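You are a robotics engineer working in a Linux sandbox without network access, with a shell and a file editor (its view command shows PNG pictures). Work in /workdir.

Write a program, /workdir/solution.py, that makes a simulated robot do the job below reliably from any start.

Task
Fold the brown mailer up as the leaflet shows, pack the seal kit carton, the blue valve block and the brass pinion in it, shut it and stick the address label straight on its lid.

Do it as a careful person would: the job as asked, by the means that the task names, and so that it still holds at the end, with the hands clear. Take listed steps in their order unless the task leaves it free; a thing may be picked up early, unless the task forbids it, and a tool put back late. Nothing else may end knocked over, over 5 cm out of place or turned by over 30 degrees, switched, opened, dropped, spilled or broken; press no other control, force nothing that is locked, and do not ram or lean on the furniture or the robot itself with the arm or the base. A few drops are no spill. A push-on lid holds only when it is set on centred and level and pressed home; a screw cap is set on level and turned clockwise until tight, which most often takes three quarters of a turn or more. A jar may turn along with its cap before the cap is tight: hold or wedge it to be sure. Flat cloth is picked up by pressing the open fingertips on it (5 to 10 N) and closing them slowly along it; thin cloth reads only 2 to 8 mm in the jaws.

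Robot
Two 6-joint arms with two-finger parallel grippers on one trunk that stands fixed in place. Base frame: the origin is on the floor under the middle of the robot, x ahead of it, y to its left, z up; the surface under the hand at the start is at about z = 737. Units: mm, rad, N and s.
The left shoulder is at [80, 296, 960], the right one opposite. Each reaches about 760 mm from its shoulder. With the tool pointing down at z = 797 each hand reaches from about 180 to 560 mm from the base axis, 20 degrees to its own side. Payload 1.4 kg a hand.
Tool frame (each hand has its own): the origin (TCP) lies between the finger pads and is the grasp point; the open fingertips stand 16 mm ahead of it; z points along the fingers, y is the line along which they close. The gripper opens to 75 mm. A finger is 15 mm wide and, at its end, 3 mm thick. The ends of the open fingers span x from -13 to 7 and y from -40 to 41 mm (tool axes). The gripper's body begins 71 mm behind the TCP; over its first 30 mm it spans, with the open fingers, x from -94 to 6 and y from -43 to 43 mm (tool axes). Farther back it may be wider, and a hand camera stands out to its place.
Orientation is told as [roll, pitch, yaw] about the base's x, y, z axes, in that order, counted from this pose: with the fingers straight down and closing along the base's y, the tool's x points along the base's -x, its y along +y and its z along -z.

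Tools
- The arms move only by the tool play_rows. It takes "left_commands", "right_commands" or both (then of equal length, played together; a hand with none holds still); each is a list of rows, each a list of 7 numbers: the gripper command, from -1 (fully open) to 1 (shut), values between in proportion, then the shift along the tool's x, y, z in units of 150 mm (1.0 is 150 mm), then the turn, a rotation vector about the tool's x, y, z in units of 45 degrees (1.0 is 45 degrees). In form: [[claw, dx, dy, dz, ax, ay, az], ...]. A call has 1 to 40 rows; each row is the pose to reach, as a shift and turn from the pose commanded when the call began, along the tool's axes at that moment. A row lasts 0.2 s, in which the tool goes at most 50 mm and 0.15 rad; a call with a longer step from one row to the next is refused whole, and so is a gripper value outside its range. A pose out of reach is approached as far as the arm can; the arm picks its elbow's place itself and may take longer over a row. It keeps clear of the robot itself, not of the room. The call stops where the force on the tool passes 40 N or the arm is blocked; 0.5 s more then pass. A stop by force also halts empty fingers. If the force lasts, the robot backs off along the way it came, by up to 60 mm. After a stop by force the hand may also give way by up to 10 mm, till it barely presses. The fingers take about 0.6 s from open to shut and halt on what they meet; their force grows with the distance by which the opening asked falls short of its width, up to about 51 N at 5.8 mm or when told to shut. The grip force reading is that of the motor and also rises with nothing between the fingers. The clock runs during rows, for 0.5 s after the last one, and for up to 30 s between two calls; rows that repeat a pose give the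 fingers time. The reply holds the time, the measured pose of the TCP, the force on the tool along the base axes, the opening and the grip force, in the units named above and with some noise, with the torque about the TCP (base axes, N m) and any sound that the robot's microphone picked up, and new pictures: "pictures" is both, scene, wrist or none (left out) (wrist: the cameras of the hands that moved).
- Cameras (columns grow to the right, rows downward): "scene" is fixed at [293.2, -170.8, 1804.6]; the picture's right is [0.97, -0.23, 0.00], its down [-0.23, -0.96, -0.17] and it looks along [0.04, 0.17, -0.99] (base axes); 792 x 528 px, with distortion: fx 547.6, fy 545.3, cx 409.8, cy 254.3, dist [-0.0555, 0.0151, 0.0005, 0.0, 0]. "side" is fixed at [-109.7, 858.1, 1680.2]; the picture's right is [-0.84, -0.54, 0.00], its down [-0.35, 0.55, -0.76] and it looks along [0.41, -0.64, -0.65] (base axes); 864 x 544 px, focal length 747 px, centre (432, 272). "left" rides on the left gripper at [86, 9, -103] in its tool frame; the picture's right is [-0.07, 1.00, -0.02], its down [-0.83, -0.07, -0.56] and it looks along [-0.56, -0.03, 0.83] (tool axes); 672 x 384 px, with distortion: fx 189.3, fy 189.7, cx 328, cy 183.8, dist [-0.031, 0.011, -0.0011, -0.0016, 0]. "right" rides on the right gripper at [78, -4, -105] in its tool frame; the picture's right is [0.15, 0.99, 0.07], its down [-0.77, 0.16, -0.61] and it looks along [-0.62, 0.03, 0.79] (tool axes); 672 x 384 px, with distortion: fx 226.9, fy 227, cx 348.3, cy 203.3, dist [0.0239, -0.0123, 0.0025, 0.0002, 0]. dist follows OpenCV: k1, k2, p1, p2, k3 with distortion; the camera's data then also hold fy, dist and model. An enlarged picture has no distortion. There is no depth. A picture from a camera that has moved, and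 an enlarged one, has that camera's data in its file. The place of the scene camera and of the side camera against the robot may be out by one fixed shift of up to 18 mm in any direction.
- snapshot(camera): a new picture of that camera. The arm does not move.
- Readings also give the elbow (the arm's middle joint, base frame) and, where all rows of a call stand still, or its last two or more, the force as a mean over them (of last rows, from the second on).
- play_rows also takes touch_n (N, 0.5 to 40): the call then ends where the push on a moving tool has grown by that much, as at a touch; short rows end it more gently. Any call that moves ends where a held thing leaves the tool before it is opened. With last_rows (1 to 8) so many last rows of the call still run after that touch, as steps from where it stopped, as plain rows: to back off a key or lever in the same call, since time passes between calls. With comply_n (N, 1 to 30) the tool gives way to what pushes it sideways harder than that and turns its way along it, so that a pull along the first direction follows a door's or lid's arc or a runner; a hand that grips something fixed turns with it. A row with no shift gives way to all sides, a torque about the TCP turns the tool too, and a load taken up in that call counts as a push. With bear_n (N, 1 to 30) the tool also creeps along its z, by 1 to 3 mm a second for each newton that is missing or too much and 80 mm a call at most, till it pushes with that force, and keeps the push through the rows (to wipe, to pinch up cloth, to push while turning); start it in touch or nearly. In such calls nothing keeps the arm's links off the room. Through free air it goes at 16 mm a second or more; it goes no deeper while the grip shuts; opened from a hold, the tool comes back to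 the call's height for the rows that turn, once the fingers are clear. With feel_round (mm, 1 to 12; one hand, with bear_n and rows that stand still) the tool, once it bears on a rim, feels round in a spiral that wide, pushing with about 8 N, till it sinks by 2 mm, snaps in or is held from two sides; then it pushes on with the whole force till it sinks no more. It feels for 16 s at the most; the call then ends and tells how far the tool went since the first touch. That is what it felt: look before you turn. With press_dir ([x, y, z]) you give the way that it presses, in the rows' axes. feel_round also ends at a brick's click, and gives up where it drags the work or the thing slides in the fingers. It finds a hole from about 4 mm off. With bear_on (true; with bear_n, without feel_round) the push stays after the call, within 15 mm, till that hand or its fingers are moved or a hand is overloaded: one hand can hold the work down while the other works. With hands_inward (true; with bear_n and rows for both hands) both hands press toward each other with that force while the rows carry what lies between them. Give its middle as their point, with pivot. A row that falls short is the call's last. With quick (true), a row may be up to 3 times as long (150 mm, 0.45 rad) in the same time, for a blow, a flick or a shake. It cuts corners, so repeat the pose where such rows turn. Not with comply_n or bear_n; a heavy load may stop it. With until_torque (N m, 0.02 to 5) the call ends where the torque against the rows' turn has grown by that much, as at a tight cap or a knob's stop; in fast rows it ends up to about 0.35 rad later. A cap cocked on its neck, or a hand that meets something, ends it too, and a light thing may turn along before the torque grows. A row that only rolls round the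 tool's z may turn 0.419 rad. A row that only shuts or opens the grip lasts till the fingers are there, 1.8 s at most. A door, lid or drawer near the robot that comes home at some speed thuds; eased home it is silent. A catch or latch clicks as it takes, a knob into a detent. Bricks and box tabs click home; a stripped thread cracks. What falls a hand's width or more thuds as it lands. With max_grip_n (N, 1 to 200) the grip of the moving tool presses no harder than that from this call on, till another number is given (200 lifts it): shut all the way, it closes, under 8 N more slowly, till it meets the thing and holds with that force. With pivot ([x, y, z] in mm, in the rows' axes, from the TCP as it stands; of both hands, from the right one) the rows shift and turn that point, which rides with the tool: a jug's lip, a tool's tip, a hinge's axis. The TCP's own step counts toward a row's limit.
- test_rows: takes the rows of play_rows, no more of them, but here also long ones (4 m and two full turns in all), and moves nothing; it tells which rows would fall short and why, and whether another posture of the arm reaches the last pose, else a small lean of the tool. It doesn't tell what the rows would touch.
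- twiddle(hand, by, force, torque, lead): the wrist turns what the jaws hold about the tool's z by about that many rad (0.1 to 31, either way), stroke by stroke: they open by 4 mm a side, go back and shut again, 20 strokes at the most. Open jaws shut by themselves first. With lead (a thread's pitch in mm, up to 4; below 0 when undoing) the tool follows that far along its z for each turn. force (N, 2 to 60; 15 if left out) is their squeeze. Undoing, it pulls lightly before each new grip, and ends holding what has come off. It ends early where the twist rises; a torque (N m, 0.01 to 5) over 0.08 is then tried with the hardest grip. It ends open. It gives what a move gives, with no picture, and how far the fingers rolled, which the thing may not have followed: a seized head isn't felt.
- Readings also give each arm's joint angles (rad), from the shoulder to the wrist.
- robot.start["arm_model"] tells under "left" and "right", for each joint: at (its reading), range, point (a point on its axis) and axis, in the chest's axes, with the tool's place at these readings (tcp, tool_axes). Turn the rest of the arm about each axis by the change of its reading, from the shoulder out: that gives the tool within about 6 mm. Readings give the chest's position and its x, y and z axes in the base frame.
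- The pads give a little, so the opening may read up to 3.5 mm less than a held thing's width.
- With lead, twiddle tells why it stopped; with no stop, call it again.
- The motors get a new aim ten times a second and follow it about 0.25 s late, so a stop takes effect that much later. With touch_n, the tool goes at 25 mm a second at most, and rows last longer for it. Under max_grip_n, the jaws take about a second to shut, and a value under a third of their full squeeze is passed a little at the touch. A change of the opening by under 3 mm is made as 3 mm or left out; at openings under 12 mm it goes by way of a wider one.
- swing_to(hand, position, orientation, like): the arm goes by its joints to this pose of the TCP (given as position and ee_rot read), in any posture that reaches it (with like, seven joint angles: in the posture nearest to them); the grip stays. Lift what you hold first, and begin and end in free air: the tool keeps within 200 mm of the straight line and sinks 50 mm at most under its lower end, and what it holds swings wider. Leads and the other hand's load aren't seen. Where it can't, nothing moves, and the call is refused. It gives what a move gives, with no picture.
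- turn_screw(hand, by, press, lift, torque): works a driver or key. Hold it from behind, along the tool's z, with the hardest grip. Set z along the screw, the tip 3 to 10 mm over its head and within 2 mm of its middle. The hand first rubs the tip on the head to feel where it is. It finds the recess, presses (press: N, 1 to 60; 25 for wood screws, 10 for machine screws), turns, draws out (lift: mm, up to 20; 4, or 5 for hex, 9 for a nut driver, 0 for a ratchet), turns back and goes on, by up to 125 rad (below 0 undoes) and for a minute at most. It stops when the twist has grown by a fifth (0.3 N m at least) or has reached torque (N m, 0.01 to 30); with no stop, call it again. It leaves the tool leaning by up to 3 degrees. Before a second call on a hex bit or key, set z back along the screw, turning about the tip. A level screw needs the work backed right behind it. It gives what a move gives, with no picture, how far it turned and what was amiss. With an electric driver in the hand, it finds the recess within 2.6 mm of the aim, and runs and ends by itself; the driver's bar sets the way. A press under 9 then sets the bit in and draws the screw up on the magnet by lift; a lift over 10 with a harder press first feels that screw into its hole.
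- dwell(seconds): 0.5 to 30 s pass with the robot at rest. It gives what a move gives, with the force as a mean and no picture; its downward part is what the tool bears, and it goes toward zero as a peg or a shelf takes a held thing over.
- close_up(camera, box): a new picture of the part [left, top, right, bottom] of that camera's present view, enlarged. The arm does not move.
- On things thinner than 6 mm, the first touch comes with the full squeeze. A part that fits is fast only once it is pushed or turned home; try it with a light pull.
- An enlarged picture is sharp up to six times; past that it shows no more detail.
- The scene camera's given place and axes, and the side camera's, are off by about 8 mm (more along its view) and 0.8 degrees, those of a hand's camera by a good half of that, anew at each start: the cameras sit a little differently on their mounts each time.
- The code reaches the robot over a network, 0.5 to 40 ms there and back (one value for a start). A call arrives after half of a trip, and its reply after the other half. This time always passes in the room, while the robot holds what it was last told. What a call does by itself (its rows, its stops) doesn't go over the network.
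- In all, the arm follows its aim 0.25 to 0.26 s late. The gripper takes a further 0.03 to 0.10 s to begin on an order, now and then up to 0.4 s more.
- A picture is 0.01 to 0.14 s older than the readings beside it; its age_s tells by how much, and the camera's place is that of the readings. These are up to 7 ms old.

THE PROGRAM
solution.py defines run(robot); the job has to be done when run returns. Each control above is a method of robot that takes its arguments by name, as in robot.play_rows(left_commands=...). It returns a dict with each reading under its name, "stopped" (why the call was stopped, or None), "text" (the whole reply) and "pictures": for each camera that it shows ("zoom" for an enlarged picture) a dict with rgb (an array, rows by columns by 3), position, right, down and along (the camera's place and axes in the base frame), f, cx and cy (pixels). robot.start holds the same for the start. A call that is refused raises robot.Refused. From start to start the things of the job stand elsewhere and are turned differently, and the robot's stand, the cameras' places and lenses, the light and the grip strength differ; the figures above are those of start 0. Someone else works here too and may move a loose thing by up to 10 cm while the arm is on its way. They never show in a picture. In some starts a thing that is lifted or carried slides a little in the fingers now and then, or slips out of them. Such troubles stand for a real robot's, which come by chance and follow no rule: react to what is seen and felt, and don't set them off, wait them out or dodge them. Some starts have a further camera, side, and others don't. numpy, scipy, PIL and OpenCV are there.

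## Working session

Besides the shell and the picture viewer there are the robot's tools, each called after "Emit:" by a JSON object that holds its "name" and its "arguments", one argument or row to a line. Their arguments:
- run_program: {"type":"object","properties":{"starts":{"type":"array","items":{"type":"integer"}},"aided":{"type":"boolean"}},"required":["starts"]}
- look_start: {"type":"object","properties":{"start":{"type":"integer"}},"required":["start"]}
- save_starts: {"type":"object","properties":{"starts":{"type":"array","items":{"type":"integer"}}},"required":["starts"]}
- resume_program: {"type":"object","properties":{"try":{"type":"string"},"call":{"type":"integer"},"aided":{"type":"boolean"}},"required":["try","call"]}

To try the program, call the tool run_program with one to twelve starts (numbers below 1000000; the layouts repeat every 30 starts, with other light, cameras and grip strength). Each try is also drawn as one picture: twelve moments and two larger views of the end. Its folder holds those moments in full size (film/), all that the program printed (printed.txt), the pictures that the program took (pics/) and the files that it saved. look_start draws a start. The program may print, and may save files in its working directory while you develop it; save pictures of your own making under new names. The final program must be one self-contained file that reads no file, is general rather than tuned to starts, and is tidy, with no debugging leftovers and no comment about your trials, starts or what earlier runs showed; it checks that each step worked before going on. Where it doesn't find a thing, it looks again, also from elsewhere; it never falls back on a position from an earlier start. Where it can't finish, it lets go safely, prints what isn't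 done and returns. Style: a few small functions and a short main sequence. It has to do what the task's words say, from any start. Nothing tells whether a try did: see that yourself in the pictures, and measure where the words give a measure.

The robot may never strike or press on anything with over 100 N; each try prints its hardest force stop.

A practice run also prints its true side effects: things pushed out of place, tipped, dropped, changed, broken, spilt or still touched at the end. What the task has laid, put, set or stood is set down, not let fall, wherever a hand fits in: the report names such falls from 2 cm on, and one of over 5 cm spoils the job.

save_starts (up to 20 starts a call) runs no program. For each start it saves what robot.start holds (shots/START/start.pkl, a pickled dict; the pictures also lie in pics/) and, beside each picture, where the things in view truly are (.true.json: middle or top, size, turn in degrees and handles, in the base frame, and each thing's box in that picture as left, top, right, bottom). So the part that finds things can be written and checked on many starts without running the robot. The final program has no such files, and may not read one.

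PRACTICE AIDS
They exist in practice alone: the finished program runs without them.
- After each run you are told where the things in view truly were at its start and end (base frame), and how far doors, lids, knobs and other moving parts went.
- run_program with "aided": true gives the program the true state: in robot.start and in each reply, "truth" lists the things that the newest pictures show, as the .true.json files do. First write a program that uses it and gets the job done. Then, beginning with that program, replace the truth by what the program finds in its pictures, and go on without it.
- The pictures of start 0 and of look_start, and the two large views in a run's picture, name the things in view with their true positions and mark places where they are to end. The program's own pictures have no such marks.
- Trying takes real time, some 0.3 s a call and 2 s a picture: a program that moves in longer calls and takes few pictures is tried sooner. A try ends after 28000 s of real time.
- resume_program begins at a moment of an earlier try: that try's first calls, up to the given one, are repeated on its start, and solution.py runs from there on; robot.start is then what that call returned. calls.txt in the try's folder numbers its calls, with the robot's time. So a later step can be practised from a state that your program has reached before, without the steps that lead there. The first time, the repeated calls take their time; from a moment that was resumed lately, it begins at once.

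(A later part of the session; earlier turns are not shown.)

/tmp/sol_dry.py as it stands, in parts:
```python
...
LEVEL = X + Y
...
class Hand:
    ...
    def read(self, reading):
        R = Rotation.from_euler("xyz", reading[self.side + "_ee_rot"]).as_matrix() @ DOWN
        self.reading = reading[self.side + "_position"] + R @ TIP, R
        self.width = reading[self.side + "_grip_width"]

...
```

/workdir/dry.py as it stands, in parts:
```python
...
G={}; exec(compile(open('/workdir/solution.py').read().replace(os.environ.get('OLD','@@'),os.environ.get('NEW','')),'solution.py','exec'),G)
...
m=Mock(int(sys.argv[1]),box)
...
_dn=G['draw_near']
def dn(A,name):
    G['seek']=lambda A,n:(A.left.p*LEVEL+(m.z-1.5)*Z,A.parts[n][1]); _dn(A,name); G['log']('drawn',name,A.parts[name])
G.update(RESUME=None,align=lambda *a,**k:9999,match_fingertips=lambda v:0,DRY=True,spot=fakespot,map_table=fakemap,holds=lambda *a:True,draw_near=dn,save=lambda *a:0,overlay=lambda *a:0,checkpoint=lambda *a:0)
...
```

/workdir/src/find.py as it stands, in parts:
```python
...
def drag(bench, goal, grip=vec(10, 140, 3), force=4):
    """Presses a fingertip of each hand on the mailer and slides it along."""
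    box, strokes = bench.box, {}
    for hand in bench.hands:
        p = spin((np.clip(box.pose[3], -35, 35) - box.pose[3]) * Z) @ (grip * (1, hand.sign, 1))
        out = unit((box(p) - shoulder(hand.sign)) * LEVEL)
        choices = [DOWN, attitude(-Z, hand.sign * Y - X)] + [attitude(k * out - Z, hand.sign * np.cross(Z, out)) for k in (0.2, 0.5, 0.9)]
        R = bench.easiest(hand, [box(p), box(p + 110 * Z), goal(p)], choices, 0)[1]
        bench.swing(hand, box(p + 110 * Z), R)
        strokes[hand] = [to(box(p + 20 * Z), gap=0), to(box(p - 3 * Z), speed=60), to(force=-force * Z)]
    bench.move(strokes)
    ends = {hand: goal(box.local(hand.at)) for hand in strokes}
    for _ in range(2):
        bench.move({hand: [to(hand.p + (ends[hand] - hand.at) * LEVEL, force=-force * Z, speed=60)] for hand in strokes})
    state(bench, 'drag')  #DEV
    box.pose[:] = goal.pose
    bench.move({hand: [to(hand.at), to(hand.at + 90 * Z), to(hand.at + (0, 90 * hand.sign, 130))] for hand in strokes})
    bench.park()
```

```bash
cd /workdir && sed -i 's/choices = \[DOWN, attitude/choices = [DOWN, leaning(25, 0), attitude/' src/find.py && python3 - <<'E'
s=open('dry.py').read()
s=s.replace("    G['seek']=lambda A,n:(A.left.p*LEVEL+(m.z-1.5)*Z,A.parts[n][1]); _dn(A,name);","    old=G['seek']; G['seek']=lambda A,n:(A.left.p*LEVEL+(m.z-1.5)*Z,A.parts[n][1]); _dn(A,name); G['seek']=old;")
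open('dry.py','w').write(s)
E
./mk; cat lay.py; python3 lay.py | cut -c1-200
```

```text
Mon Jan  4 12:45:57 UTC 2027
import json,glob
exec(open('src/kin.py').read()); exec(open('src/model.py').read())
def truth(n):
    T={}
    for f in glob.glob(f'shots/{n}/pics/*.true.json'):
        for t in json.load(open(f))['things']: T[t['name']]=t
    return T
if __name__=='__main__':
  ims=[]
  for n in range(30):
    T=truth(n); im=np.full((230,340,3),255,np.uint8); k=.24
    px=lambda P:np.int32(np.c_[180-P[:,1]*k,235-P[:,0]*k])
    m=T['brown mailer']
    for c,_ in Mailer(m['centre'][0],m['centre'][1],0,m['yaw']+90).faces(): cv2.fillPoly(im,[px(c)],(120,170,210))
    for c,_ in Mailer(368,0,0,-3).faces(): cv2.polylines(im,[px(c)],True,(0,0,255),1)
    for name,col in ('seal kit carton',(0,160,0)),('blue valve block',(255,0,0)),('brass pinion',(0,200,220)),('label feeder',(40,40,40)),('address label',(200,200,200)):
        if name in T:
            t=T[name]; s=np.array(t['size'])/2
            cv2.fillPoly(im,[px(np.array(t['centre'])+(np.array([(1,1,0),(1,-1,0),(-1,-1,0),(-1,1,0)])*s)@spin(t['yaw']*Z).T)],col)
    for sg in 1,-1: cv2.circle(im,tuple(int(v) for v in px(np.array([[60,300*sg]]))[0]),int(490*k),(200,200,200),1)
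    cv2.putText(im,str(n),(3,15),0,.6,(0,0,0),2); cv2.rectangle(im,(0,0),(339,229),0,1); ims.append(im)
  cv2.imwrite('pics/m.png',np.vstack([np.hstack(ims[i:i+5]) for i in range(0,30,5)]))
```

Emit:
{"name": "run_program", "arguments": {
  "starts": [0,1,18,3],
  "aided": true
}}

```text
start 0: the program ran to its end; ended at 508 s after 338 calls; force stops 1, the hardest at 40 N; side effects: sp pinion is still touched; picture: runs/065_start0/film.png
truly, at the start (base frame, mm): brown mailer middle [382.0, 15.0, 739.0], turned -96.0 degrees; seal kit carton middle [328.0, 345.0, 746.0], turned 45.0 degrees; brown mailer inside top [386.0, 15.0, 740.0], turned -96.0 degrees; blue valve block middle [481.0, 296.0, 745.0], turned -13.0 degrees; brass pinion middle [250.0, 260.0, 745.0], turned 61.0 degrees; address label middle [371.0, -345.0, 812.0], turned -84.0 degrees; label feeder middle [406.0, -342.0, 775.0], turned -84.0 degrees; brown mailer left front ear middle [297.0, 161.0, 739.0], turned to -0.0 degrees (shut 90.0, open 0.0); brown mailer left inner wall middle [408.0, 238.0, 739.0], turned to 0.0 degrees (shut 90.0, open 0.0); brown mailer left wall top middle [403.0, 199.0, 739.0], turned to 0.0 degrees (shut 90.0, open 0.0); brown mailer left outer wall middle [399.0, 160.0, 739.0], turned to 0.0 degrees (shut 90.0, open 0.0); brown mailer right inner wall middle [357.0, -207.0, 739.0], turned to 0.0 degrees (shut 90.0, open 0.0); brown mailer right wall top middle [362.0, -168.0, 739.0], turned to 0.0 degrees (shut 90.0, open 0.0); brown mailer front wall middle [280.0, 27.0, 739.0], turned to 0.0 degrees (shut 90.0, open 0.0); brown mailer left back ear middle [499.0, 138.0, 739.0], turned to 0.0 degrees (shut 90.0, open 0.0); brown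 mailer right outer wall middle [366.0, -129.0, 739.0], turned to -0.0 degrees (shut 90.0, open 0.0)
truly, at the end (base frame, mm): brown mailer middle [382.0, 81.0, 739.0], turned -85.0 degrees; seal kit carton middle [384.0, 39.0, 749.0], turned 5.0 degrees; brown mailer inside top [386.0, 82.0, 740.0], turned -85.0 degrees; blue valve block middle [353.0, 112.0, 748.0], turned 12.0 degrees; brass pinion middle [241.0, 259.0, 745.0], turned 67.0 degrees; address label middle [371.0, -345.0, 812.0], turned -84.0 degrees; brown mailer left front ear middle [334.0, 183.0, 775.0], turned to 89.6 degrees (shut 90.0, open 0.0); brown mailer left outer wall middle [372.0, 189.0, 775.0], turned to 89.8 degrees (shut 90.0, open 0.0); brown mailer left inner wall middle [373.0, 182.0, 778.0], turned to 106.1 degrees (shut 90.0, open 0.0); brown mailer left wall top middle [372.0, 186.0, 813.0], turned to 73.1 degrees (shut 90.0, open 0.0); brown mailer left back ear middle [411.0, 190.0, 776.0], turned to 89.6 degrees (shut 90.0, open 0.0); brown mailer front wall middle [314.0, 75.0, 775.0], turned to 87.0 degrees (shut 90.0, open 0.0); brown mailer left lid wing middle [449.0, 212.0, 877.0], turned to -1.5 degrees (shut 90.0, open 0.0); brown mailer back wall middle [451.0, 88.0, 775.0], turned to 85.6 degrees (shut 90.0, open 0.0); brown mailer lid middle [459.0, 88.0, 876.0], turned to -0.8 degrees (shut 90.0, open 0.0); brown mailer right front ear middle [353.0, -27.0, 775.0], turned to 89.6 degrees (shut 90.0, open 0.0)
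truly, parts that move: brown mailer left front ear turns from 90 (shut) to 0 (open) degrees: -0 at the start, -11.2 to 159 on the way, 89.6 at the end; brown mailer left inner wall turns from 90 (shut) to 0 (open) degrees: 0 at the start, -0.7 to 119.6 on the way, 106.1 at the end; brown mailer left wall top turns from 90 (shut) to 0 (open) degrees: 0 at the start, -1.3 to 77.9 on the way, 73.1 at the end; brown mailer left outer wall turns from 90 (shut) to 0 (open) degrees: 0 at the start, -6.2 to 90.3 on the way, 89.8 at the end; brown mailer right inner wall turns from 90 (shut) to 0 (open) degrees: 0 at the start, -1.2 to 111.6 on the way, 98.3 at the end; brown mailer right wall top turns from 90 (shut) to 0 (open) degrees: 0 at the start, -1.7 to 86.4 on the way, 81 at the end; brown mailer front wall turns from 90 (shut) to 0 (open) degrees: 0 at the start, 0 to 139.6 on the way, 87 at the end; brown mailer left back ear turns from 90 (shut) to 0 (open) degrees: 0 at the start, 0 to 156.4 on the way, 89.6 at the end

start 1: the program ran to its end; ended at 407 s after 287 calls; force stops 1, the hardest at 40 N; side effects: sp box right back ear is still touched; sp box left side is still touched; sp box left inner is still touched; sp box left roll is still touched; picture: runs/065_start1/film.png
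truly, at the start (base frame, mm): brown mailer middle [401.0, -76.0, 737.0], turned -76.0 degrees; seal kit carton middle [638.0, 225.0, 744.0], turned 157.0 degrees; brown mailer inside top [405.0, -75.0, 739.0], turned -76.0 degrees; blue valve block middle [576.0, 176.0, 744.0], turned -9.0 degrees; brass pinion middle [431.0, 216.0, 744.0], turned -165.0 degrees; address label middle [404.0, -449.0, 811.0], turned -86.0 degrees; brown mailer front wall middle [302.0, -100.0, 737.0], turned to 0.0 degrees (shut 90.0, open 0.0); brown mailer right front ear middle [335.0, -231.0, 737.0], turned to -0.0 degrees (shut 90.0, open 0.0); brown mailer right outer wall middle [436.0, -217.0, 737.0], turned to -0.0 degrees (shut 90.0, open 0.0); brown mailer left front ear middle [270.0, 31.0, 737.0], turned to -0.0 degrees (shut 90.0, open 0.0); brown mailer right wall top middle [445.0, -255.0, 737.0], turned to 0.0 degrees (shut 90.0, open 0.0); brown mailer left outer wall middle [367.0, 65.0, 737.0], turned to 0.0 degrees (shut 90.0, open 0.0); brown mailer back wall middle [502.0, -51.0, 737.0], turned to -0.0 degrees (shut 90.0, open 0.0); brown mailer right inner wall middle [455.0, -294.0, 737.0], turned to 0.0 degrees (shut 90.0, open 0.0); brown mailer right back ear middle [532.0, -183.0, 737.0], turned to 0.0 degrees (shut 90.0, open 0.0); brown mailer left wall top middle [357.0, 104.0, 737.0], turned to 0.0 degrees (shut 90.0, open 0.0)
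truly, at the end (base frame, mm): brown mailer middle [373.0, 15.0, 738.0], turned -98.0 degrees; seal kit carton middle [638.0, 225.0, 744.0], turned 157.0 degrees; brown mailer inside top [377.0, 14.0, 739.0], turned -98.0 degrees; blue valve block middle [576.0, 177.0, 744.0], turned -8.0 degrees; brass pinion middle [478.0, 230.0, 744.0], turned 160.0 degrees; address label middle [404.0, -449.0, 811.0], turned -86.0 degrees; brown mailer left outer wall middle [387.0, 122.0, 774.0], turned to 90.0 degrees (shut 90.0, open 0.0); brown mailer left inner wall middle [386.0, 116.0, 777.0], turned to 111.8 degrees (shut 90.0, open 0.0); brown mailer left back ear middle [425.0, 114.0, 775.0], turned to 89.6 degrees (shut 90.0, open 0.0); brown mailer right back ear middle [397.0, -96.0, 775.0], turned to 87.1 degrees (shut 90.0, open 0.0); brown mailer left wall top middle [386.0, 119.0, 812.0], turned to 68.3 degrees (shut 90.0, open 0.0); brown mailer right outer wall middle [354.0, -129.0, 738.0], turned to 0.2 degrees (shut 90.0, open 0.0); brown mailer right wall top middle [348.0, -168.0, 738.0], turned to 0.1 degrees (shut 90.0, open 0.0); brown mailer right lid wing middle [432.0, -119.0, 876.0], turned to 0.0 degrees (shut 90.0, open 0.0); brown mailer back wall middle [441.0, 6.0, 774.0], turned to 85.6 degrees (shut 90.0, open 0.0); brown mailer left front ear middle [290.0, 162.0, 737.0], turned to 0.0 degrees (shut 90.0, open 0.0)
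truly, parts that move: brown mailer front wall turns from 90 (shut) to 0 (open) degrees: 0 at the start, 0 to 0 on the way, 0 at the end; brown mailer right front ear turns from 90 (shut) to 0 (open) degrees: -0 at the start, -0 to 4.8 on the way, 4.6 at the end; brown mailer right outer wall turns from 90 (shut) to 0 (open) degrees: -0 at the start, -0 to 5.1 on the way, 0.2 at the end; brown mailer left front ear turns from 90 (shut) to 0 (open) degrees: -0 at the start, -0 to -0 on the way, 0 at the end; brown mailer right wall top turns from 90 (shut) to 0 (open) degrees: 0 at the start, 0 to 0.1 on the way, 0.1 at the end; brown mailer left outer wall turns from 90 (shut) to 0 (open) degrees: 0 at the start, -6.9 to 90.2 on the way, 90 at the end; brown mailer back wall turns from 90 (shut) to 0 (open) degrees: -0 at the start, -0.2 to 85.7 on the way, 85.6 at the end; brown mailer right inner wall turns from 90 (shut) to 0 (open) degrees: 0 at the start, 0 to 0 on the way, 0 at the end

start 18: the program ran to its end; ended at 184 s after 134 calls; force stops 1, the hardest at 40 N; side effects: sp seals broken; sp box front is still touched; picture: runs/065_start18/film.png
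truly, at the start (base frame, mm): brown mailer middle [471.0, -160.0, 739.0], turned -14.0 degrees; seal kit carton middle [484.0, 259.0, 746.0], turned 49.0 degrees; brown mailer inside top [472.0, -156.0, 741.0], turned -14.0 degrees; blue valve block middle [345.0, 196.0, 746.0], turned -17.0 degrees; brass pinion middle [588.0, 262.0, 746.0], turned -21.0 degrees; address label middle [443.0, -501.0, 813.0], turned -132.0 degrees; brown mailer left front ear middle [316.0, -226.0, 739.0], turned to -0.0 degrees (shut 90.0, open 0.0); brown mailer left lid wing middle [399.0, 69.0, 739.0], turned to 0.0 degrees (shut 90.0, open 0.0); brown mailer front wall middle [447.0, -259.0, 739.0], turned to 0.0 degrees (shut 90.0, open 0.0); brown mailer left back ear middle [364.0, -29.0, 739.0], turned to 0.0 degrees (shut 90.0, open 0.0); brown mailer left outer wall middle [331.0, -125.0, 739.0], turned to -0.0 degrees (shut 90.0, open 0.0); brown mailer left wall top middle [292.0, -116.0, 739.0], turned to 0.0 degrees (shut 90.0, open 0.0); brown mailer left inner wall middle [254.0, -106.0, 739.0], turned to 0.0 degrees (shut 90.0, open 0.0); brown mailer lid middle [520.0, 39.0, 739.0], turned to 0.0 degrees (shut 90.0, open 0.0); brown mailer right front ear middle [579.0, -290.0, 739.0], turned to -0.0 degrees (shut 90.0, open 0.0); brown mailer back wall middle [496.0, -59.0, 739.0], turned to -0.0 degrees (shut 90.0, open 0.0)
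truly, at the end (base frame, mm): brown mailer middle [410.0, -52.0, 739.0], turned -62.0 degrees; seal kit carton middle [516.0, 402.0, 746.0], turned 12.0 degrees; brown mailer inside top [414.0, -51.0, 741.0], turned -62.0 degrees; blue valve block middle [419.0, 400.0, 746.0], turned 16.0 degrees; brass pinion middle [588.0, 262.0, 746.0], turned -21.0 degrees; address label middle [443.0, -501.0, 813.0], turned -132.0 degrees; brown mailer front wall middle [319.0, -100.0, 739.0], turned to -0.0 degrees (shut 90.0, open 0.0); brown mailer left inner wall middle [306.0, 146.0, 739.0], turned to -0.0 degrees (shut 90.0, open 0.0); brown mailer left wall top middle [324.0, 111.0, 739.0], turned to -0.0 degrees (shut 90.0, open 0.0); brown mailer left front ear middle [257.0, 20.0, 739.0], turned to 0.0 degrees (shut 90.0, open 0.0); brown mailer left outer wall middle [343.0, 76.0, 739.0], turned to 0.0 degrees (shut 90.0, open 0.0); brown mailer left back ear middle [438.0, 114.0, 739.0], turned to 0.0 degrees (shut 90.0, open 0.0); brown mailer right front ear middle [382.0, -219.0, 739.0], turned to 0.0 degrees (shut 90.0, open 0.0); brown mailer back wall middle [501.0, -5.0, 739.0], turned to -0.0 degrees (shut 90.0, open 0.0); brown mailer right outer wall middle [477.0, -181.0, 739.0], turned to 0.0 degrees (shut 90.0, open 0.0); brown mailer right wall top middle [496.0, -216.0, 739.0], turned to -0.0 degrees (shut 90.0, open 0.0)
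truly, parts that move: brown mailer left front ear turns from 90 (shut) to 0 (open) degrees: -0 at the start, -0 to -0 on the way, 0 at the end; brown mailer left lid wing turns from 90 (shut) to 0 (open) degrees: 0 at the start, 0 to 0.1 on the way, 0.1 at the end; brown mailer front wall turns from 90 (shut) to 0 (open) degrees: 0 at the start, 0 to 0 on the way, -0 at the end; brown mailer left back ear turns from 90 (shut) to 0 (open) degrees: 0 at the start, 0 to 0.1 on the way, 0 at the end; brown mailer left outer wall turns from 90 (shut) to 0 (open) degrees: -0 at the start, -0 to -0 on the way, 0 at the end; brown mailer left wall top turns from 90 (shut) to 0 (open) degrees: 0 at the start, 0 to 0 on the way, -0 at the end; brown mailer left inner wall turns from 90 (shut) to 0 (open) degrees: 0 at the start, 0 to 0 on the way, -0 at the end; brown mailer lid turns from 90 (shut) to 0 (open) degrees: 0 at the start, 0 to 0 on the way, 0 at the end

start 3: the program ran to its end; ended at 191 s after 159 calls; force stops 1, the hardest at 40 N; side effects: sp box is still touched; sp box front is still touched; picture: runs/065_start3/film.png
truly, at the start (base frame, mm): brown mailer middle [394.0, -4.0, 733.0], turned -103.0 degrees; seal kit carton middle [384.0, 300.0, 739.0], turned 130.0 degrees; brown mailer inside top [398.0, -4.0, 734.0], turned -103.0 degrees; blue valve block middle [489.0, 300.0, 739.0], turned -113.0 degrees; brass pinion middle [561.0, 246.0, 740.0], turned -145.0 degrees; address label middle [455.0, -440.0, 806.0], turned -91.0 degrees; brown mailer right front ear middle [265.0, -112.0, 733.0], turned to -0.0 degrees (shut 90.0, open 0.0); brown mailer front wall middle [294.0, 19.0, 733.0], turned to 0.0 degrees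 (shut 90.0, open 0.0); brown mailer right outer wall middle [362.0, -145.0, 733.0], turned to -0.0 degrees (shut 90.0, open 0.0); brown mailer right wall top middle [353.0, -184.0, 733.0], turned to 0.0 degrees (shut 90.0, open 0.0); brown mailer right inner wall middle [344.0, -222.0, 733.0], turned to 0.0 degrees (shut 90.0, open 0.0); brown mailer right back ear middle [463.0, -158.0, 733.0], turned to 0.0 degrees (shut 90.0, open 0.0); brown mailer left front ear middle [325.0, 151.0, 733.0], turned to -0.0 degrees (shut 90.0, open 0.0); brown mailer back wall middle [495.0, -27.0, 733.0], turned to -0.0 degrees (shut 90.0, open 0.0); brown mailer left outer wall middle [427.0, 138.0, 733.0], turned to 0.0 degrees (shut 90.0, open 0.0); brown mailer left wall top middle [436.0, 177.0, 733.0], turned to 0.0 degrees (shut 90.0, open 0.0)
truly, at the end (base frame, mm): brown mailer middle [424.0, -13.0, 733.0], turned -106.0 degrees; seal kit carton middle [384.0, 300.0, 739.0], turned 130.0 degrees; brown mailer inside top [428.0, -14.0, 734.0], turned -106.0 degrees; blue valve block middle [489.0, 300.0, 739.0], turned -113.0 degrees; brass pinion middle [561.0, 246.0, 740.0], turned -145.0 degrees; address label middle [455.0, -440.0, 806.0], turned -91.0 degrees; brown mailer front wall middle [356.0, 7.0, 769.0], turned to 82.3 degrees (shut 90.0, open 0.0); brown mailer left front ear middle [398.0, 135.0, 768.0], turned to 8.2 degrees (shut 90.0, open 0.0); brown mailer back wall middle [523.0, -42.0, 733.0], turned to -0.0 degrees (shut 90.0, open 0.0); brown mailer left outer wall middle [465.0, 126.0, 733.0], turned to -0.0 degrees (shut 90.0, open 0.0); brown mailer left wall top middle [476.0, 164.0, 733.0], turned to 1.0 degrees (shut 90.0, open 0.0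); brown mailer right outer wall middle [383.0, -152.0, 733.0], turned to 0.0 degrees (shut 90.0, open 0.0); brown mailer right front ear middle [318.0, -123.0, 768.0], turned to -0.0 degrees (shut 90.0, open 0.0); brown mailer left back ear middle [560.0, 88.0, 733.0], turned to 0.1 degrees (shut 90.0, open 0.0); brown mailer right back ear middle [483.0, -172.0, 733.0], turned to 0.6 degrees (shut 90.0, open 0.0); brown mailer left inner wall middle [488.0, 202.0, 733.0], turned to -0.0 degrees (shut 90.0, open 0.0)
truly, parts that move: brown mailer right front ear turns from 90 (shut) to 0 (open) degrees: -0 at the start, -0 to -0 on the way, -0 at the end; brown mailer front wall turns from 90 (shut) to 0 (open) degrees: 0 at the start, 0 to 112.5 on the way, 82.3 at the end; brown mailer right outer wall turns from 90 (shut) to 0 (open) degrees: -0 at the start, -0 to 0.4 on the way, 0 at the end; brown mailer right wall top turns from 90 (shut) to 0 (open) degrees: 0 at the start, 0 to 0 on the way, -0 at the end; brown mailer right inner wall turns from 90 (shut) to 0 (open) degrees: 0 at the start, 0 to 0 on the way, -0 at the end; brown mailer right back ear turns from 90 (shut) to 0 (open) degrees: 0 at the start, 0 to 0.6 on the way, 0.6 at the end; brown mailer left front ear turns from 90 (shut) to 0 (open) degrees: -0 at the start, -0.1 to 42 on the way, 8.2 at the end; brown mailer back wall turns from 90 (shut) to 0 (open) degrees: -0 at the start, -0 to -0 on the way, -0 at the end
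```

```bash
cd /workdir && cut -c1-220 runs/065_start0/log.txt
```

```text
== survey call 0
  mailer 0.91 n1 [397.  24.] -6 err [15.5  8.9] 0
  cal 4309 13 [399.8  16.  739.7  -6.7] [17.8  1.   2.2 -0.7] [23.5  0.9 -2.  -0.4  1.   0.1] [-0.5  0.   0.1 -4.   0.2  0.4] [ 0.2  0.4  0.8  0.1 -0.7  0.9]
  label 0.67 n1 [ 389. -343.] 6 err [4.6 1.2] 1
  label 1.00 n0 [ 390. -344.] 6 err [5.  0.1] 0
  carton 0.61 n1 [347. 348.] 45 err [-3.   1.6] 1
  block 0.63 n1 [500. 298.] 164 err [-1.9  1.9] -2
  pinion 0.51 n1 [270. 254.] 0 err [-0.1 -9. ] 30
[survey done] 25 l=(-459,490,219 e 1,-16,1 w75 F0.4,-0.1,0.6 N2) r=(-313,-589,214 e -20,-9,6 w75 F0.1,0.1,0.2 N1) box=382,15,739,-6,0
== setup call 38
plan 7 [380.   20.  739.7  -5. ] [8.2 9.2 9.1 8.4 9.2 8.4 8.4]
plan 4 [400.   80.  739.7   5. ] [15.3 25.7 28.4 29.3]
plan 1 [420.    0.  739.7   0. ] [12.8]
plan 1 [430.   60.  739.7  20. ] [8.2]
  pinion -0.43 n-1 [198. 256.] 0 err [-72.1  -7. ] 30
  pinion 0.51 n1 [270. 254.] 0 err [-0.1 -9. ] 30
  pinion -0.41 n-1 [198. 256.] 0 err [-72.1  -6. ] 30
  pinion 0.51 n1 [270. 254.] 0 err [-0.1 -9. ] 30
  pinion -0.40 n-1 [190. 384.] 0 err [-80.6 121.5] 30
  pinion 0.51 n1 [270. 254.] 0 err [-1.1 -8. ] 30
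  pinion -0.40 n-1 [190. 384.] 0 err [-80.6 121.5] 30
  pinion 0.51 n1 [270. 254.] 0 err [-1.1 -9. ] 30
  pinion -0.43 n-1 [198. 255.] 0 err [-72.1  -7.5] 30
  pinion 0.51 n1 [270. 254.] 0 err [-1.1 -9. ] 30
  pinion -0.45 n-1 [198. 254.] 0 err [-73.1  -8.5] 30
  pinion 0.51 n1 [270. 254.] 0 err [-0.1 -9. ] 30
  pinion -0.43 n-1 [191. 383.] 0 err [-79.6 120.5] 30
  pinion 0.51 n1 [270. 254.] 0 err [-0.1 -9. ] 30
  pinion -0.39 n-1 [190. 383.] 0 err [-80.6 120.5] 30
  pinion 0.51 n1 [270. 254.] 0 err [-0.1 -9. ] 30
  pinion -0.43 n-1 [191. 383.] 0 err [-79.6 120.5] 30
  pinion 0.51 n1 [270. 254.] 0 err [-0.1 -9. ] 30
  pinion -0.39 n-1 [190. 383.] 0 err [-80.6 120.5] 30
  pinion 0.51 n1 [270. 254.] 0 err [-0.1 -9. ] 30
  pinion -0.42 n-1 [191. 384.] 0 err [-79.6 121.5] 30
  pinion 0.51 n1 [270. 254.] 0 err [-1.1 -8. ] 30
  pinion -0.41 n-1 [190. 383.] 0 err [-80.6 120.5] 30
  pinion 0.51 n1 [270. 254.] 0 err [-0.1 -9. ] 30
[setup done] 103 l=(-457,475,219 e -1,-0,1 w75 F-0.0,-0.2,0.9 N2) r=(-332,-598,221 e -1,-0,-1 w75 F-0.2,0.1,-0.3 N2)
== layout call 98
  loc k14 n435 [400.  16.  -7.] err [0.1 0.1 0. ]
  cal 4204 15 [402.2  15.5 737.8  -6.7] [20.2  0.5  0.3 -0.7] [21.5  1.6 -4.3 -0.5  0.8  0.1] [-0.4  0.4 -0.3 -4.3  0.3  0.3] [ 0.   0.4  0.3  0.5 -0.6  0.7]
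[layout done] 127 l=(-462,477,219 e 1,-3,3 w75 F0.1,0.2,2.5 N3)
== front call 132
  loc k16 n445 [402.  15.  -7.] err [ 0.1 -0.   0. ]
[hold] 135 r=(-26,-73,2 e 1,3,1 w60 F0.4,1.3,-18.8 N17)
[edge] 140 l=(-94,139,5 e -1,3,-3 w50 F-0.2,-6.7,-4.3 N11) r=(-26,-70,3 e 1,-0,-0 w60 F0.3,5.2,-18.4 N17)
[lift] 141 l=(-97,126,41 e 2,-2,3 w50 F-0.0,-6.4,-0.3 N8) LFE=36
[rel] 142 l=(-99,164,49 e -1,1,1 w50 F-0.0,0.1,1.0 N2) r=(-27,-73,2 e 2,3,1 w60 F0.4,1.1,-18.8 N18) LFE=12
[pinch] 147 l=(-111,138,24 e 0,-2,-1 w2 F0.6,-2.2,-2.1 N3) LFE=35
[up] 150 l=(-91,134,46 e -1,-1,-1 w2 F-0.6,-0.5,-0.0 N3) FW=28 LFE=43
[flat] 157 l=(-112,157,2 e -0,-1,1 w0 F-0.3,0.0,-3.7 N3) FW=2 LFE=0
[front done] 163 l=(-40,230,170 e 0,-0,-0 w0 F-0.1,-0.1,-0.1 N3) r=(-39,-229,169 e -1,-1,1 w60 F0.0,-0.1,0.9 N2) FW=7 LFE=8
== bend call 147
  loc k17 n399 [401.  16.  -6.] err [-0.9  0.1  0.4] F=10
[hold] 167 r=(23,15,-2 e 2,5,5 w0 F0.0,0.9,-17.3 N18)
[edge] 171 l=(-110,51,3 e -1,4,-4 w51 F6.9,-0.1,-5.5 N9) r=(18,14,-4 e 7,6,7 w0 F-4.2,0.8,-17.1 N18)
[lift] 173 l=(-81,53,54 e 5,2,8 w50 F4.5,1.4,0.8 N6) r=(20,15,-3 e 5,5,6 w0 F-3.1,1.2,-17.2 N18) FW=54
[80] 174 l=(-60,54,63 e -6,9,-7 w21 F3.8,0.5,-1.0 N3) FW=85
[95] 175 l=(-42,55,63 e -10,8,-7 w21 F4.8,1.2,-0.5 N8) r=(19,14,-3 e 6,6,6 w0 F-3.6,0.7,-17.1 N17) FW=102
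[110] 176 l=(-31,54,61 e -8,9,-7 w21 F5.5,1.0,-3.3 N10) FW=114 LOW=-2
[125] 176 l=(-18,56,53 e -8,7,-6 w21 F3.9,1.2,-3.6 N8) r=(21,15,-3 e 4,5,6 w0 F-3.0,1.0,-17.3 N18) FW=127 LFE=1 LOW=0
[140] 177 l=(-12,58,47 e -4,5,-9 w21 F3.1,-0.2,-7.1 N8) FW=136 LFE=-1 RFE=-2
[152] 178 l=(-10,58,43 e -0,5,-14 w20 F3.3,-1.6,-11.4 N12) FW=140 LFE=-8 RFE=-8
[over] 182 r=(23,15,-2 e 2,5,5 w0 F-0.0,0.9,-17.3 N18) LFE=-11 RFE=-10
[bend done] 189 l=(-41,230,167 e 1,0,3 w20 F-0.4,0.1,1.8 N3) r=(-40,-230,169 e 0,-0,1 w0 F0.5,0.1,0.3 N3) FW=80 LFE=-2 RFE=-1
== earL call 164
  loc k18 n426 [403.  16.  -7.] err [-0.6 -0.7  0.1] F=80
[hold] 195 r=(-72,-61,47 e 0,1,-1 w3 F0.4,1.0,-16.3 N16) box=386,15,739,-7,0 FW=84
[20] 199 l=(-80,143,48 e 6,-1,-2 w24 F1.0,-0.8,-3.4 N4) LFE=14
[50] 200 l=(-72,135,48 e 6,-3,-2 w41 F1.1,-0.9,-3.5 N6) LFE=46
[75] 201 l=(-66,122,48 e 5,-5,-2 w50 F0.9,-1.6,-3.4 N2) LFE=73
[95] 202 l=(-64,111,48 e 5,-6,-2 w52 F0.8,-1.3,-3.2 N4) LFE=93
[120] 202 l=(-63,97,46 e 4,-8,-0 w44 F0.3,-1.6,-2.1 N4) LFE=120
[145] 204 l=(-59,81,46 e -2,-6,-0 w28 F-0.4,-1.2,-0.6 N3) LFE=144
[160] 205 l=(-62,76,46 e -4,-6,-0 w18 F-0.2,-1.0,-0.7 N2) LFE=159
[earL done] 215 l=(-40,230,170 e 0,-0,0 w47 F-0.0,-0.2,0.2 N3) r=(-39,-230,168 e -1,-0,2 w30 F-0.2,-0.0,1.2 N3) LFE=89
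== earR call 178
  loc k19 n378 [406.  14.  -7.] err [-0.7 -0.1  0.4] F=81 LFE=85
[drag] 221 l=(-22,142,2 e -23,2,-2 w0 F-2.1,-0.2,-4.3 N7) r=(-10,-134,2 e -16,-3,-2 w0 F-1.7,0.6,-4.6 N9) box=369,19,739,-6,0 FW=80
  loc k20 n430 [388.  19.  -6.] err [-0.6 -0.8  0.7] F=81 LFE=85
[hold] 235 l=(-70,64,44 e -2,-4,2 w3 F-1.6,0.3,-13.5 N15) r=(-327,-596,220 e -0,0,2 w0 F0.1,-0.1,1.4 N1) box=371,19,739,-6,0 FW=83
[20] 239 r=(-82,-144,46 e 8,3,0 w24 F1.4,1.3,-3.2 N3) RFE=11
[50] 240 r=(-73,-138,46 e 8,6,0 w41 F1.4,1.6,-4.1 N5) RFE=41
[75] 241 r=(-66,-125,46 e 5,7,1 w50 F0.8,1.1,-2.6 N5) RFE=71
[95] 243 r=(-64,-111,45 e 4,6,1 w53 F0.7,0.9,-1.5 N4) RFE=96
[120] 244 r=(-62,-98,43 e 2,9,3 w44 F-0.1,0.8,0.0 N5) RFE=121
[145] 245 r=(-60,-82,45 e -2,7,1 w28 F-0.3,1.3,-0.8 N3) RFE=145
[160] 245 r=(-63,-78,45 e -2,7,1 w18 F-0.3,1.0,-0.7 N4) RFE=160
[earR done] 255 l=(-41,232,172 e 1,-2,-2 w30 F0.5,-0.6,-1.8 N7) r=(-43,-228,168 e 3,-2,2 w47 F-0.3,-0.0,1.4 N2) RFE=88
== bearR call 201
  loc k21 n406 [392.  20.  -5.] err [-0.1  0.3  0.5] F=81 LFE=85 RFE=85
[hold] 258 l=(28,58,4 e 2,-3,-1 w60 F-1.1,-0.7,-19.0 N20) FW=80
[edge] 262 l=(27,56,4 e 3,-1,-1 w60 F-1.0,-5.0,-19.1 N19) r=(92,-137,6 e -2,-5,-4 w50 F-0.2,5.8,-3.3 N8)
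[lift] 264 r=(92,-122,44 e -2,13,10 w50 F-0.9,6.4,-1.3 N8) RBE=40
[85] 266 l=(28,58,4 e 2,-3,-1 w60 F-1.1,-1.6,-18.9 N20) r=(92,-124,54 e -2,23,-3 w16 F-0.2,6.2,-3.3 N8) RBE=59
[110] 267 r=(92,-76,61 e -2,-6,-13 w16 F0.2,1.9,-4.5 N9) RBE=109
[130] 268 r=(90,-64,41 e 0,-4,-1 w16 F0.1,0.1,-1.0 N2) RBE=131
[148] 269 r=(89,-56,31 e 1,-2,-2 w16 F0.2,0.3,-1.7 N8) RBE=145
[160] 270 r=(89,-52,23 e 1,-2,-3 w16 F0.2,0.6,-2.4 N3) RBE=155
[bearR done] 279 l=(-38,229,168 e -2,1,2 w60 F-0.2,0.4,1.1 N6) r=(-39,-231,170 e -1,1,0 w16 F-0.1,0.1,0.1 N2) LFE=87 RBE=86
== bearL call 215
  loc k22 n455 [392.  20.  -5.] err [0.  0.4 0.6] F=81 LFE=85 RFE=85 RBE=86
[hold] 282 r=(28,-58,2 e 2,3,1 w60 F0.2,0.9,-18.3 N20)
[edge] 287 l=(89,137,6 e 1,6,-4 w50 F0.2,-6.0,-4.0 N9) r=(28,-55,3 e 2,0,-0 w60 F0.3,5.2,-18.2 N17)
[lift] 288 l=(89,124,41 e 1,-15,12 w50 F-0.5,-7.2,-1.2 N9) LBE=36
[85] 289 l=(90,124,55 e 0,-23,-4 w17 F0.3,-5.6,-2.8 N8) r=(29,-58,2 e 1,3,1 w60 F0.2,1.8,-18.5 N17) LBE=58
[110] 290 l=(89,79,64 e 1,2,-16 w16 F0.3,-2.9,-5.6 N7) LBE=102
[130] 291 l=(89,60,44 e 1,8,-4 w16 F0.4,-0.0,-1.9 N5) LBE=131
[148] 292 l=(89,54,32 e 1,4,-3 w16 F0.2,-0.5,-2.0 N5) LBE=144
[160] 293 l=(89,50,22 e 1,4,-2 w16 F-0.0,-0.0,-1.7 N12) LBE=156
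[bearL done] 302 l=(-36,231,169 e -4,-1,1 w16 F-0.1,-0.3,0.2 N3) r=(-38,-228,169 e -2,-2,1 w60 F-0.2,-0.4,1.1 N4) LBE=87
== rollL call 229
  loc k23 n477 [392.  20.  -5.] err [ 0.2 -0.   0.4] F=81 LFE=86 LBE=87 RFE=85 RBE=86
[pinch] 307 l=(103,104,42 e 1,2,-3 w2 F-0.4,0.1,-6.9 N10)
[36] 309 l=(73,105,55 e 2,1,-1 w2 F2.1,0.1,-8.3 N10) box=373,19,739,-5,0 BW=35
[pinch] 314 r=(77,-105,58 e -2,-1,-3 w2 F-0.2,0.4,-7.1 N9) RBE=88
[87] 321 l=(-36,229,171 e -4,1,-1 w30 F-1.8,-0.3,1.9 N3) r=(28,-106,44 e 3,-1,-2 w2 F3.8,0.9,-9.9 N10) BW=84
[tip] 321 r=(27,-109,43 e 3,-1,-1 w2 F3.2,1.7,-10.3 N10) box=374,20,747,-6,5 ROW=5
[edge] 325 l=(-2,227,9 e 2,8,-4 w50 F-0.1,-5.8,-4.1 N6) r=(28,-106,43 e 3,-5,-2 w2 F2.8,5.5,-9.4 N10) box=374,19,748,-4,5 LOW=-6
[lift] 327 l=(-5,201,80 e 5,4,3 w50 F0.5,-3.6,0.5 N5) r=(30,-110,44 e 0,-0,-2 w2 F1.9,4.1,-8.5 N7) box=374,13,748,-3,5 LIW=12 LOW=10 LWT=12 RBE=90
[tip] 328 l=(-6,193,82 e 6,12,1 w50 F0.4,-1.8,0.8 N3) r=(31,-108,43 e -0,2,-2 w2 F1.0,0.1,-7.3 N8) box=374,13,740,-3,1 LIW=10 LOW=24 ROW=1
[level] 333 l=(10,52,79 e -0,6,-1 w0 F-0.3,0.8,-1.7 N4) LBE=90 LFE=98 LIW=20 LOW=90 LWT=72
[in] 338 l=(31,90,38 e -6,7,-16 w26 F5.1,-0.4,-13.5 N11) LFE=91 LIW=101 LWT=57
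[sq] 340 l=(33,99,36 e -5,6,-4 w8 F0.2,0.1,-0.9 N3) LIW=120 LWT=60
[22] 342 l=(30,104,19 e -2,1,1 w10 F2.0,1.2,-18.9 N17) LIW=115 LWT=65
[sq] 344 l=(30,105,28 e -2,-0,4 w9 F-4.6,-0.3,6.3 N6) r=(30,-103,42 e 1,-3,-1 w2 F0.7,-0.5,-6.5 N7) box=373,21,742,-3,2
[28] 347 l=(24,111,14 e 4,-6,6 w9 F3.0,1.0,-24.7 N24) box=373,19,739,-3,0 LIW=110 LWT=71
[sq] 349 l=(30,107,26 e -2,-2,6 w9 F-5.0,-0.2,7.7 N2) box=373,23,741,-4,1
[33] 352 l=(23,113,13 e 5,-8,7 w9 F3.2,1.2,-28.6 N29) box=373,21,739,-4,0 LIW=106 LWT=74 RBE=88
[sq] 355 l=(30,107,27 e -2,-2,5 w9 F-3.7,-0.5,6.1 N2) box=373,23,742,-3,2
[33] 358 l=(21,116,12 e 7,-11,8 w9 F3.7,1.2,-29.5 N30) box=373,22,739,-4,0 LIW=103 LWT=77
[rollL done] 368 l=(-39,229,172 e -1,1,-2 w30 F0.2,-0.3,-0.8 N1) r=(-40,-227,170 e -0,-3,0 w30 F-0.7,-0.2,0.7 N3) FW=84
== rollR call 256
  loc k24 n403 [394.  24.  -4.] err [-0.   0.2  0.6] F=85 B=83 L=-0 RFE=85 RBE=86
[wall] 373 l=(28,105,24 e -0,0,-2 w8 F1.1,-0.3,-1.9 N1) box=375,25,739,-4,0
  loc k25 n428 [399.  82.   4.] err [ 0.1 -0.2 -0.1] F=85 B=83 L=-0 RFE=85 RBE=86
[wall] 384 l=(27,106,22 e 1,-1,0 w8 F0.5,-0.2,-0.7 N3) box=378,84,739,4,0 LIW=106 LWT=74 RBE=86
[tip] 386 l=(26,110,21 e 2,-2,1 w8 F0.5,-0.5,-11.6 N9) box=378,84,748,4,5
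[edge] 390 l=(24,107,21 e 4,0,2 w8 F0.2,-4.5,-11.1 N9) r=(2,-223,10 e -2,-11,-5 w50 F-0.2,4.9,-2.9 N8) ROW=-7 RWT=-2
[lift] 392 r=(0,-203,79 e -0,1,2 w50 F-0.5,4.5,0.3 N4) RIW=12 ROW=10 RWT=12
[tip] 393 l=(25,107,21 e 3,-2,1 w8 F0.1,0.6,-11.2 N11) r=(-0,-194,81 e 0,-8,0 w50 F-0.4,2.6,0.5 N3) box=377,85,740,4,1 ROW=24
[level] 398 r=(9,-58,75 e 1,0,3 w0 F-0.8,-0.4,-0.8 N4) RBE=91 RFE=90 RIW=15 ROW=90 RWT=82
[in] 403 r=(27,-94,29 e -2,-3,-7 w26 F1.9,0.6,-5.7 N4) RIW=76 RWT=86
[sq] 405 r=(28,-101,28 e 0,-4,4 w8 F-0.9,-0.7,2.6 N4) RIW=112 RWT=68
[22] 408 l=(24,108,18 e 4,-3,4 w9 F-1.1,0.1,-8.3 N8) r=(24,-101,16 e 4,-4,4 w12 F4.6,-0.7,-19.1 N17) RIW=107
[sq] 410 r=(28,-103,23 e 0,-2,9 w8 F-4.3,-1.1,6.0 N7) RIW=111
[28] 413 r=(21,-105,13 e 7,-0,7 w12 F5.7,-0.9,-24.2 N26) RIW=108
[sq] 415 r=(28,-103,22 e 0,-2,10 w9 F-5.0,-1.5,7.3 N5) RIW=110 RWT=70
[33] 419 r=(19,-108,7 e 9,3,13 w9 F5.2,-1.4,-26.4 N25) RIW=99 RWT=81 heard: click, click
[rollR done] 428 l=(-41,232,169 e 1,-2,1 w30 F-0.7,-0.3,1.1 N2) r=(-37,-228,169 e -3,-2,1 w30 F-2.1,-0.4,2.4 N4) box=378,83,739,5,0
== carton call 283
  loc k26 n481 [397.  83.   4.] err [-2.4 -0.4  0.2] F=88 B=83 L=1
  carton 0.43 n-1 [350. 348.] 45 err [-2.3  1.7] 1
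[grip] 436 l=(-26,268,5 e -0,-0,-1 w45 F0.1,0.2,-0.8 N2) carton=-25,268,8,40,0
[down] 444 l=(2,-45,7 e -1,1,-4 w45 F1.5,-0.3,-2.8 N3) carton=2,-43,12,-0,0 FW=86
[carton done] 450 l=(-20,239,150 e 0,1,0 w54 F-0.1,-0.2,0.2 N4)
== block call 297
  loc k28 n478 [397.  83.   4.] err [-2.2 -0.3  0.1] F=89 B=83 L=1
[press] 454 l=(108,204,8 e 12,1,8 w0 F0.2,0.1,-1.6 N2) box=396,95,739,-6,0 carton=13,-32,12,-11,0 block=103,285,8,-15,0
[drawn] 457 l=(-26,241,9 e 11,0,7 w0 F0.3,-0.1,-0.0 N4)
  block 0.65 n1 [474. 377.] 170 err [-3.2  1. ] 1
  block 0.58 n-1 [491. 372.] 170 err [13.4 -3.9] 1
  block 0.58 n-1 [488. 372.] 170 err [11.  -3.7] 1
[grip] 473 l=(115,282,4 e -1,-2,-2 w34 F0.2,-0.1,-0.8 N2) r=(-444,-590,222 e 1,-0,0 w30 F0.2,-0.0,0.3 N2)
[down] 481 l=(9,46,16 e -9,4,-13 w34 F2.6,-0.7,-8.8 N8) box=387,97,739,-3,0 carton=7,-29,12,-8,0 block=-4,48,26,-1,28
[block done] 486 l=(-17,238,150 e -3,2,-0 w43 F-0.5,-0.4,0.7 N2) block=-7,49,10,-1,0 BW=86
== pinion call 322
  loc k31 n451 [406.  97.  -3.] err [-2.2 -0.1  0.4] F=90 B=83 L=2
[wall] 491 l=(25,104,23 e 3,1,-1 w8 F2.0,-0.5,-3.5 N3)
  loc k32 n478 [402.  82.   5.] err [-1.4  0.3  0.4] F=89 B=84 L=1
  pinion 0.32 n-1 [274. 256.] 0 err [ 0.4 -6.5] 30
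[grip] 503 l=(-114,183,4 e 0,0,-0 w35 F0.2,-0.4,-0.6 N1) box=382,81,739,5,0 carton=-1,-42,12,-0,0 block=-25,33,10,7,0
stop stopped in row 3 (left hand): the held thing left the tool; 
EXC Failed('stopped in row 4 (left hand): the force on the tool passed its limit at 40 N (the readings are from after the stop); the commanded pose is now the measured one') ['carry_out:1328', 'fetch:1105', 'set_aside:10
[exc] 508 l=(-112,181,20 e 0,0,0 w0 F0.0,0.0,0.0 N2) r=(-452,-587,222 e 0,0,0 w30 F0.0,0.0,0.0 N0) pinion=-122,190,8,62,0
```

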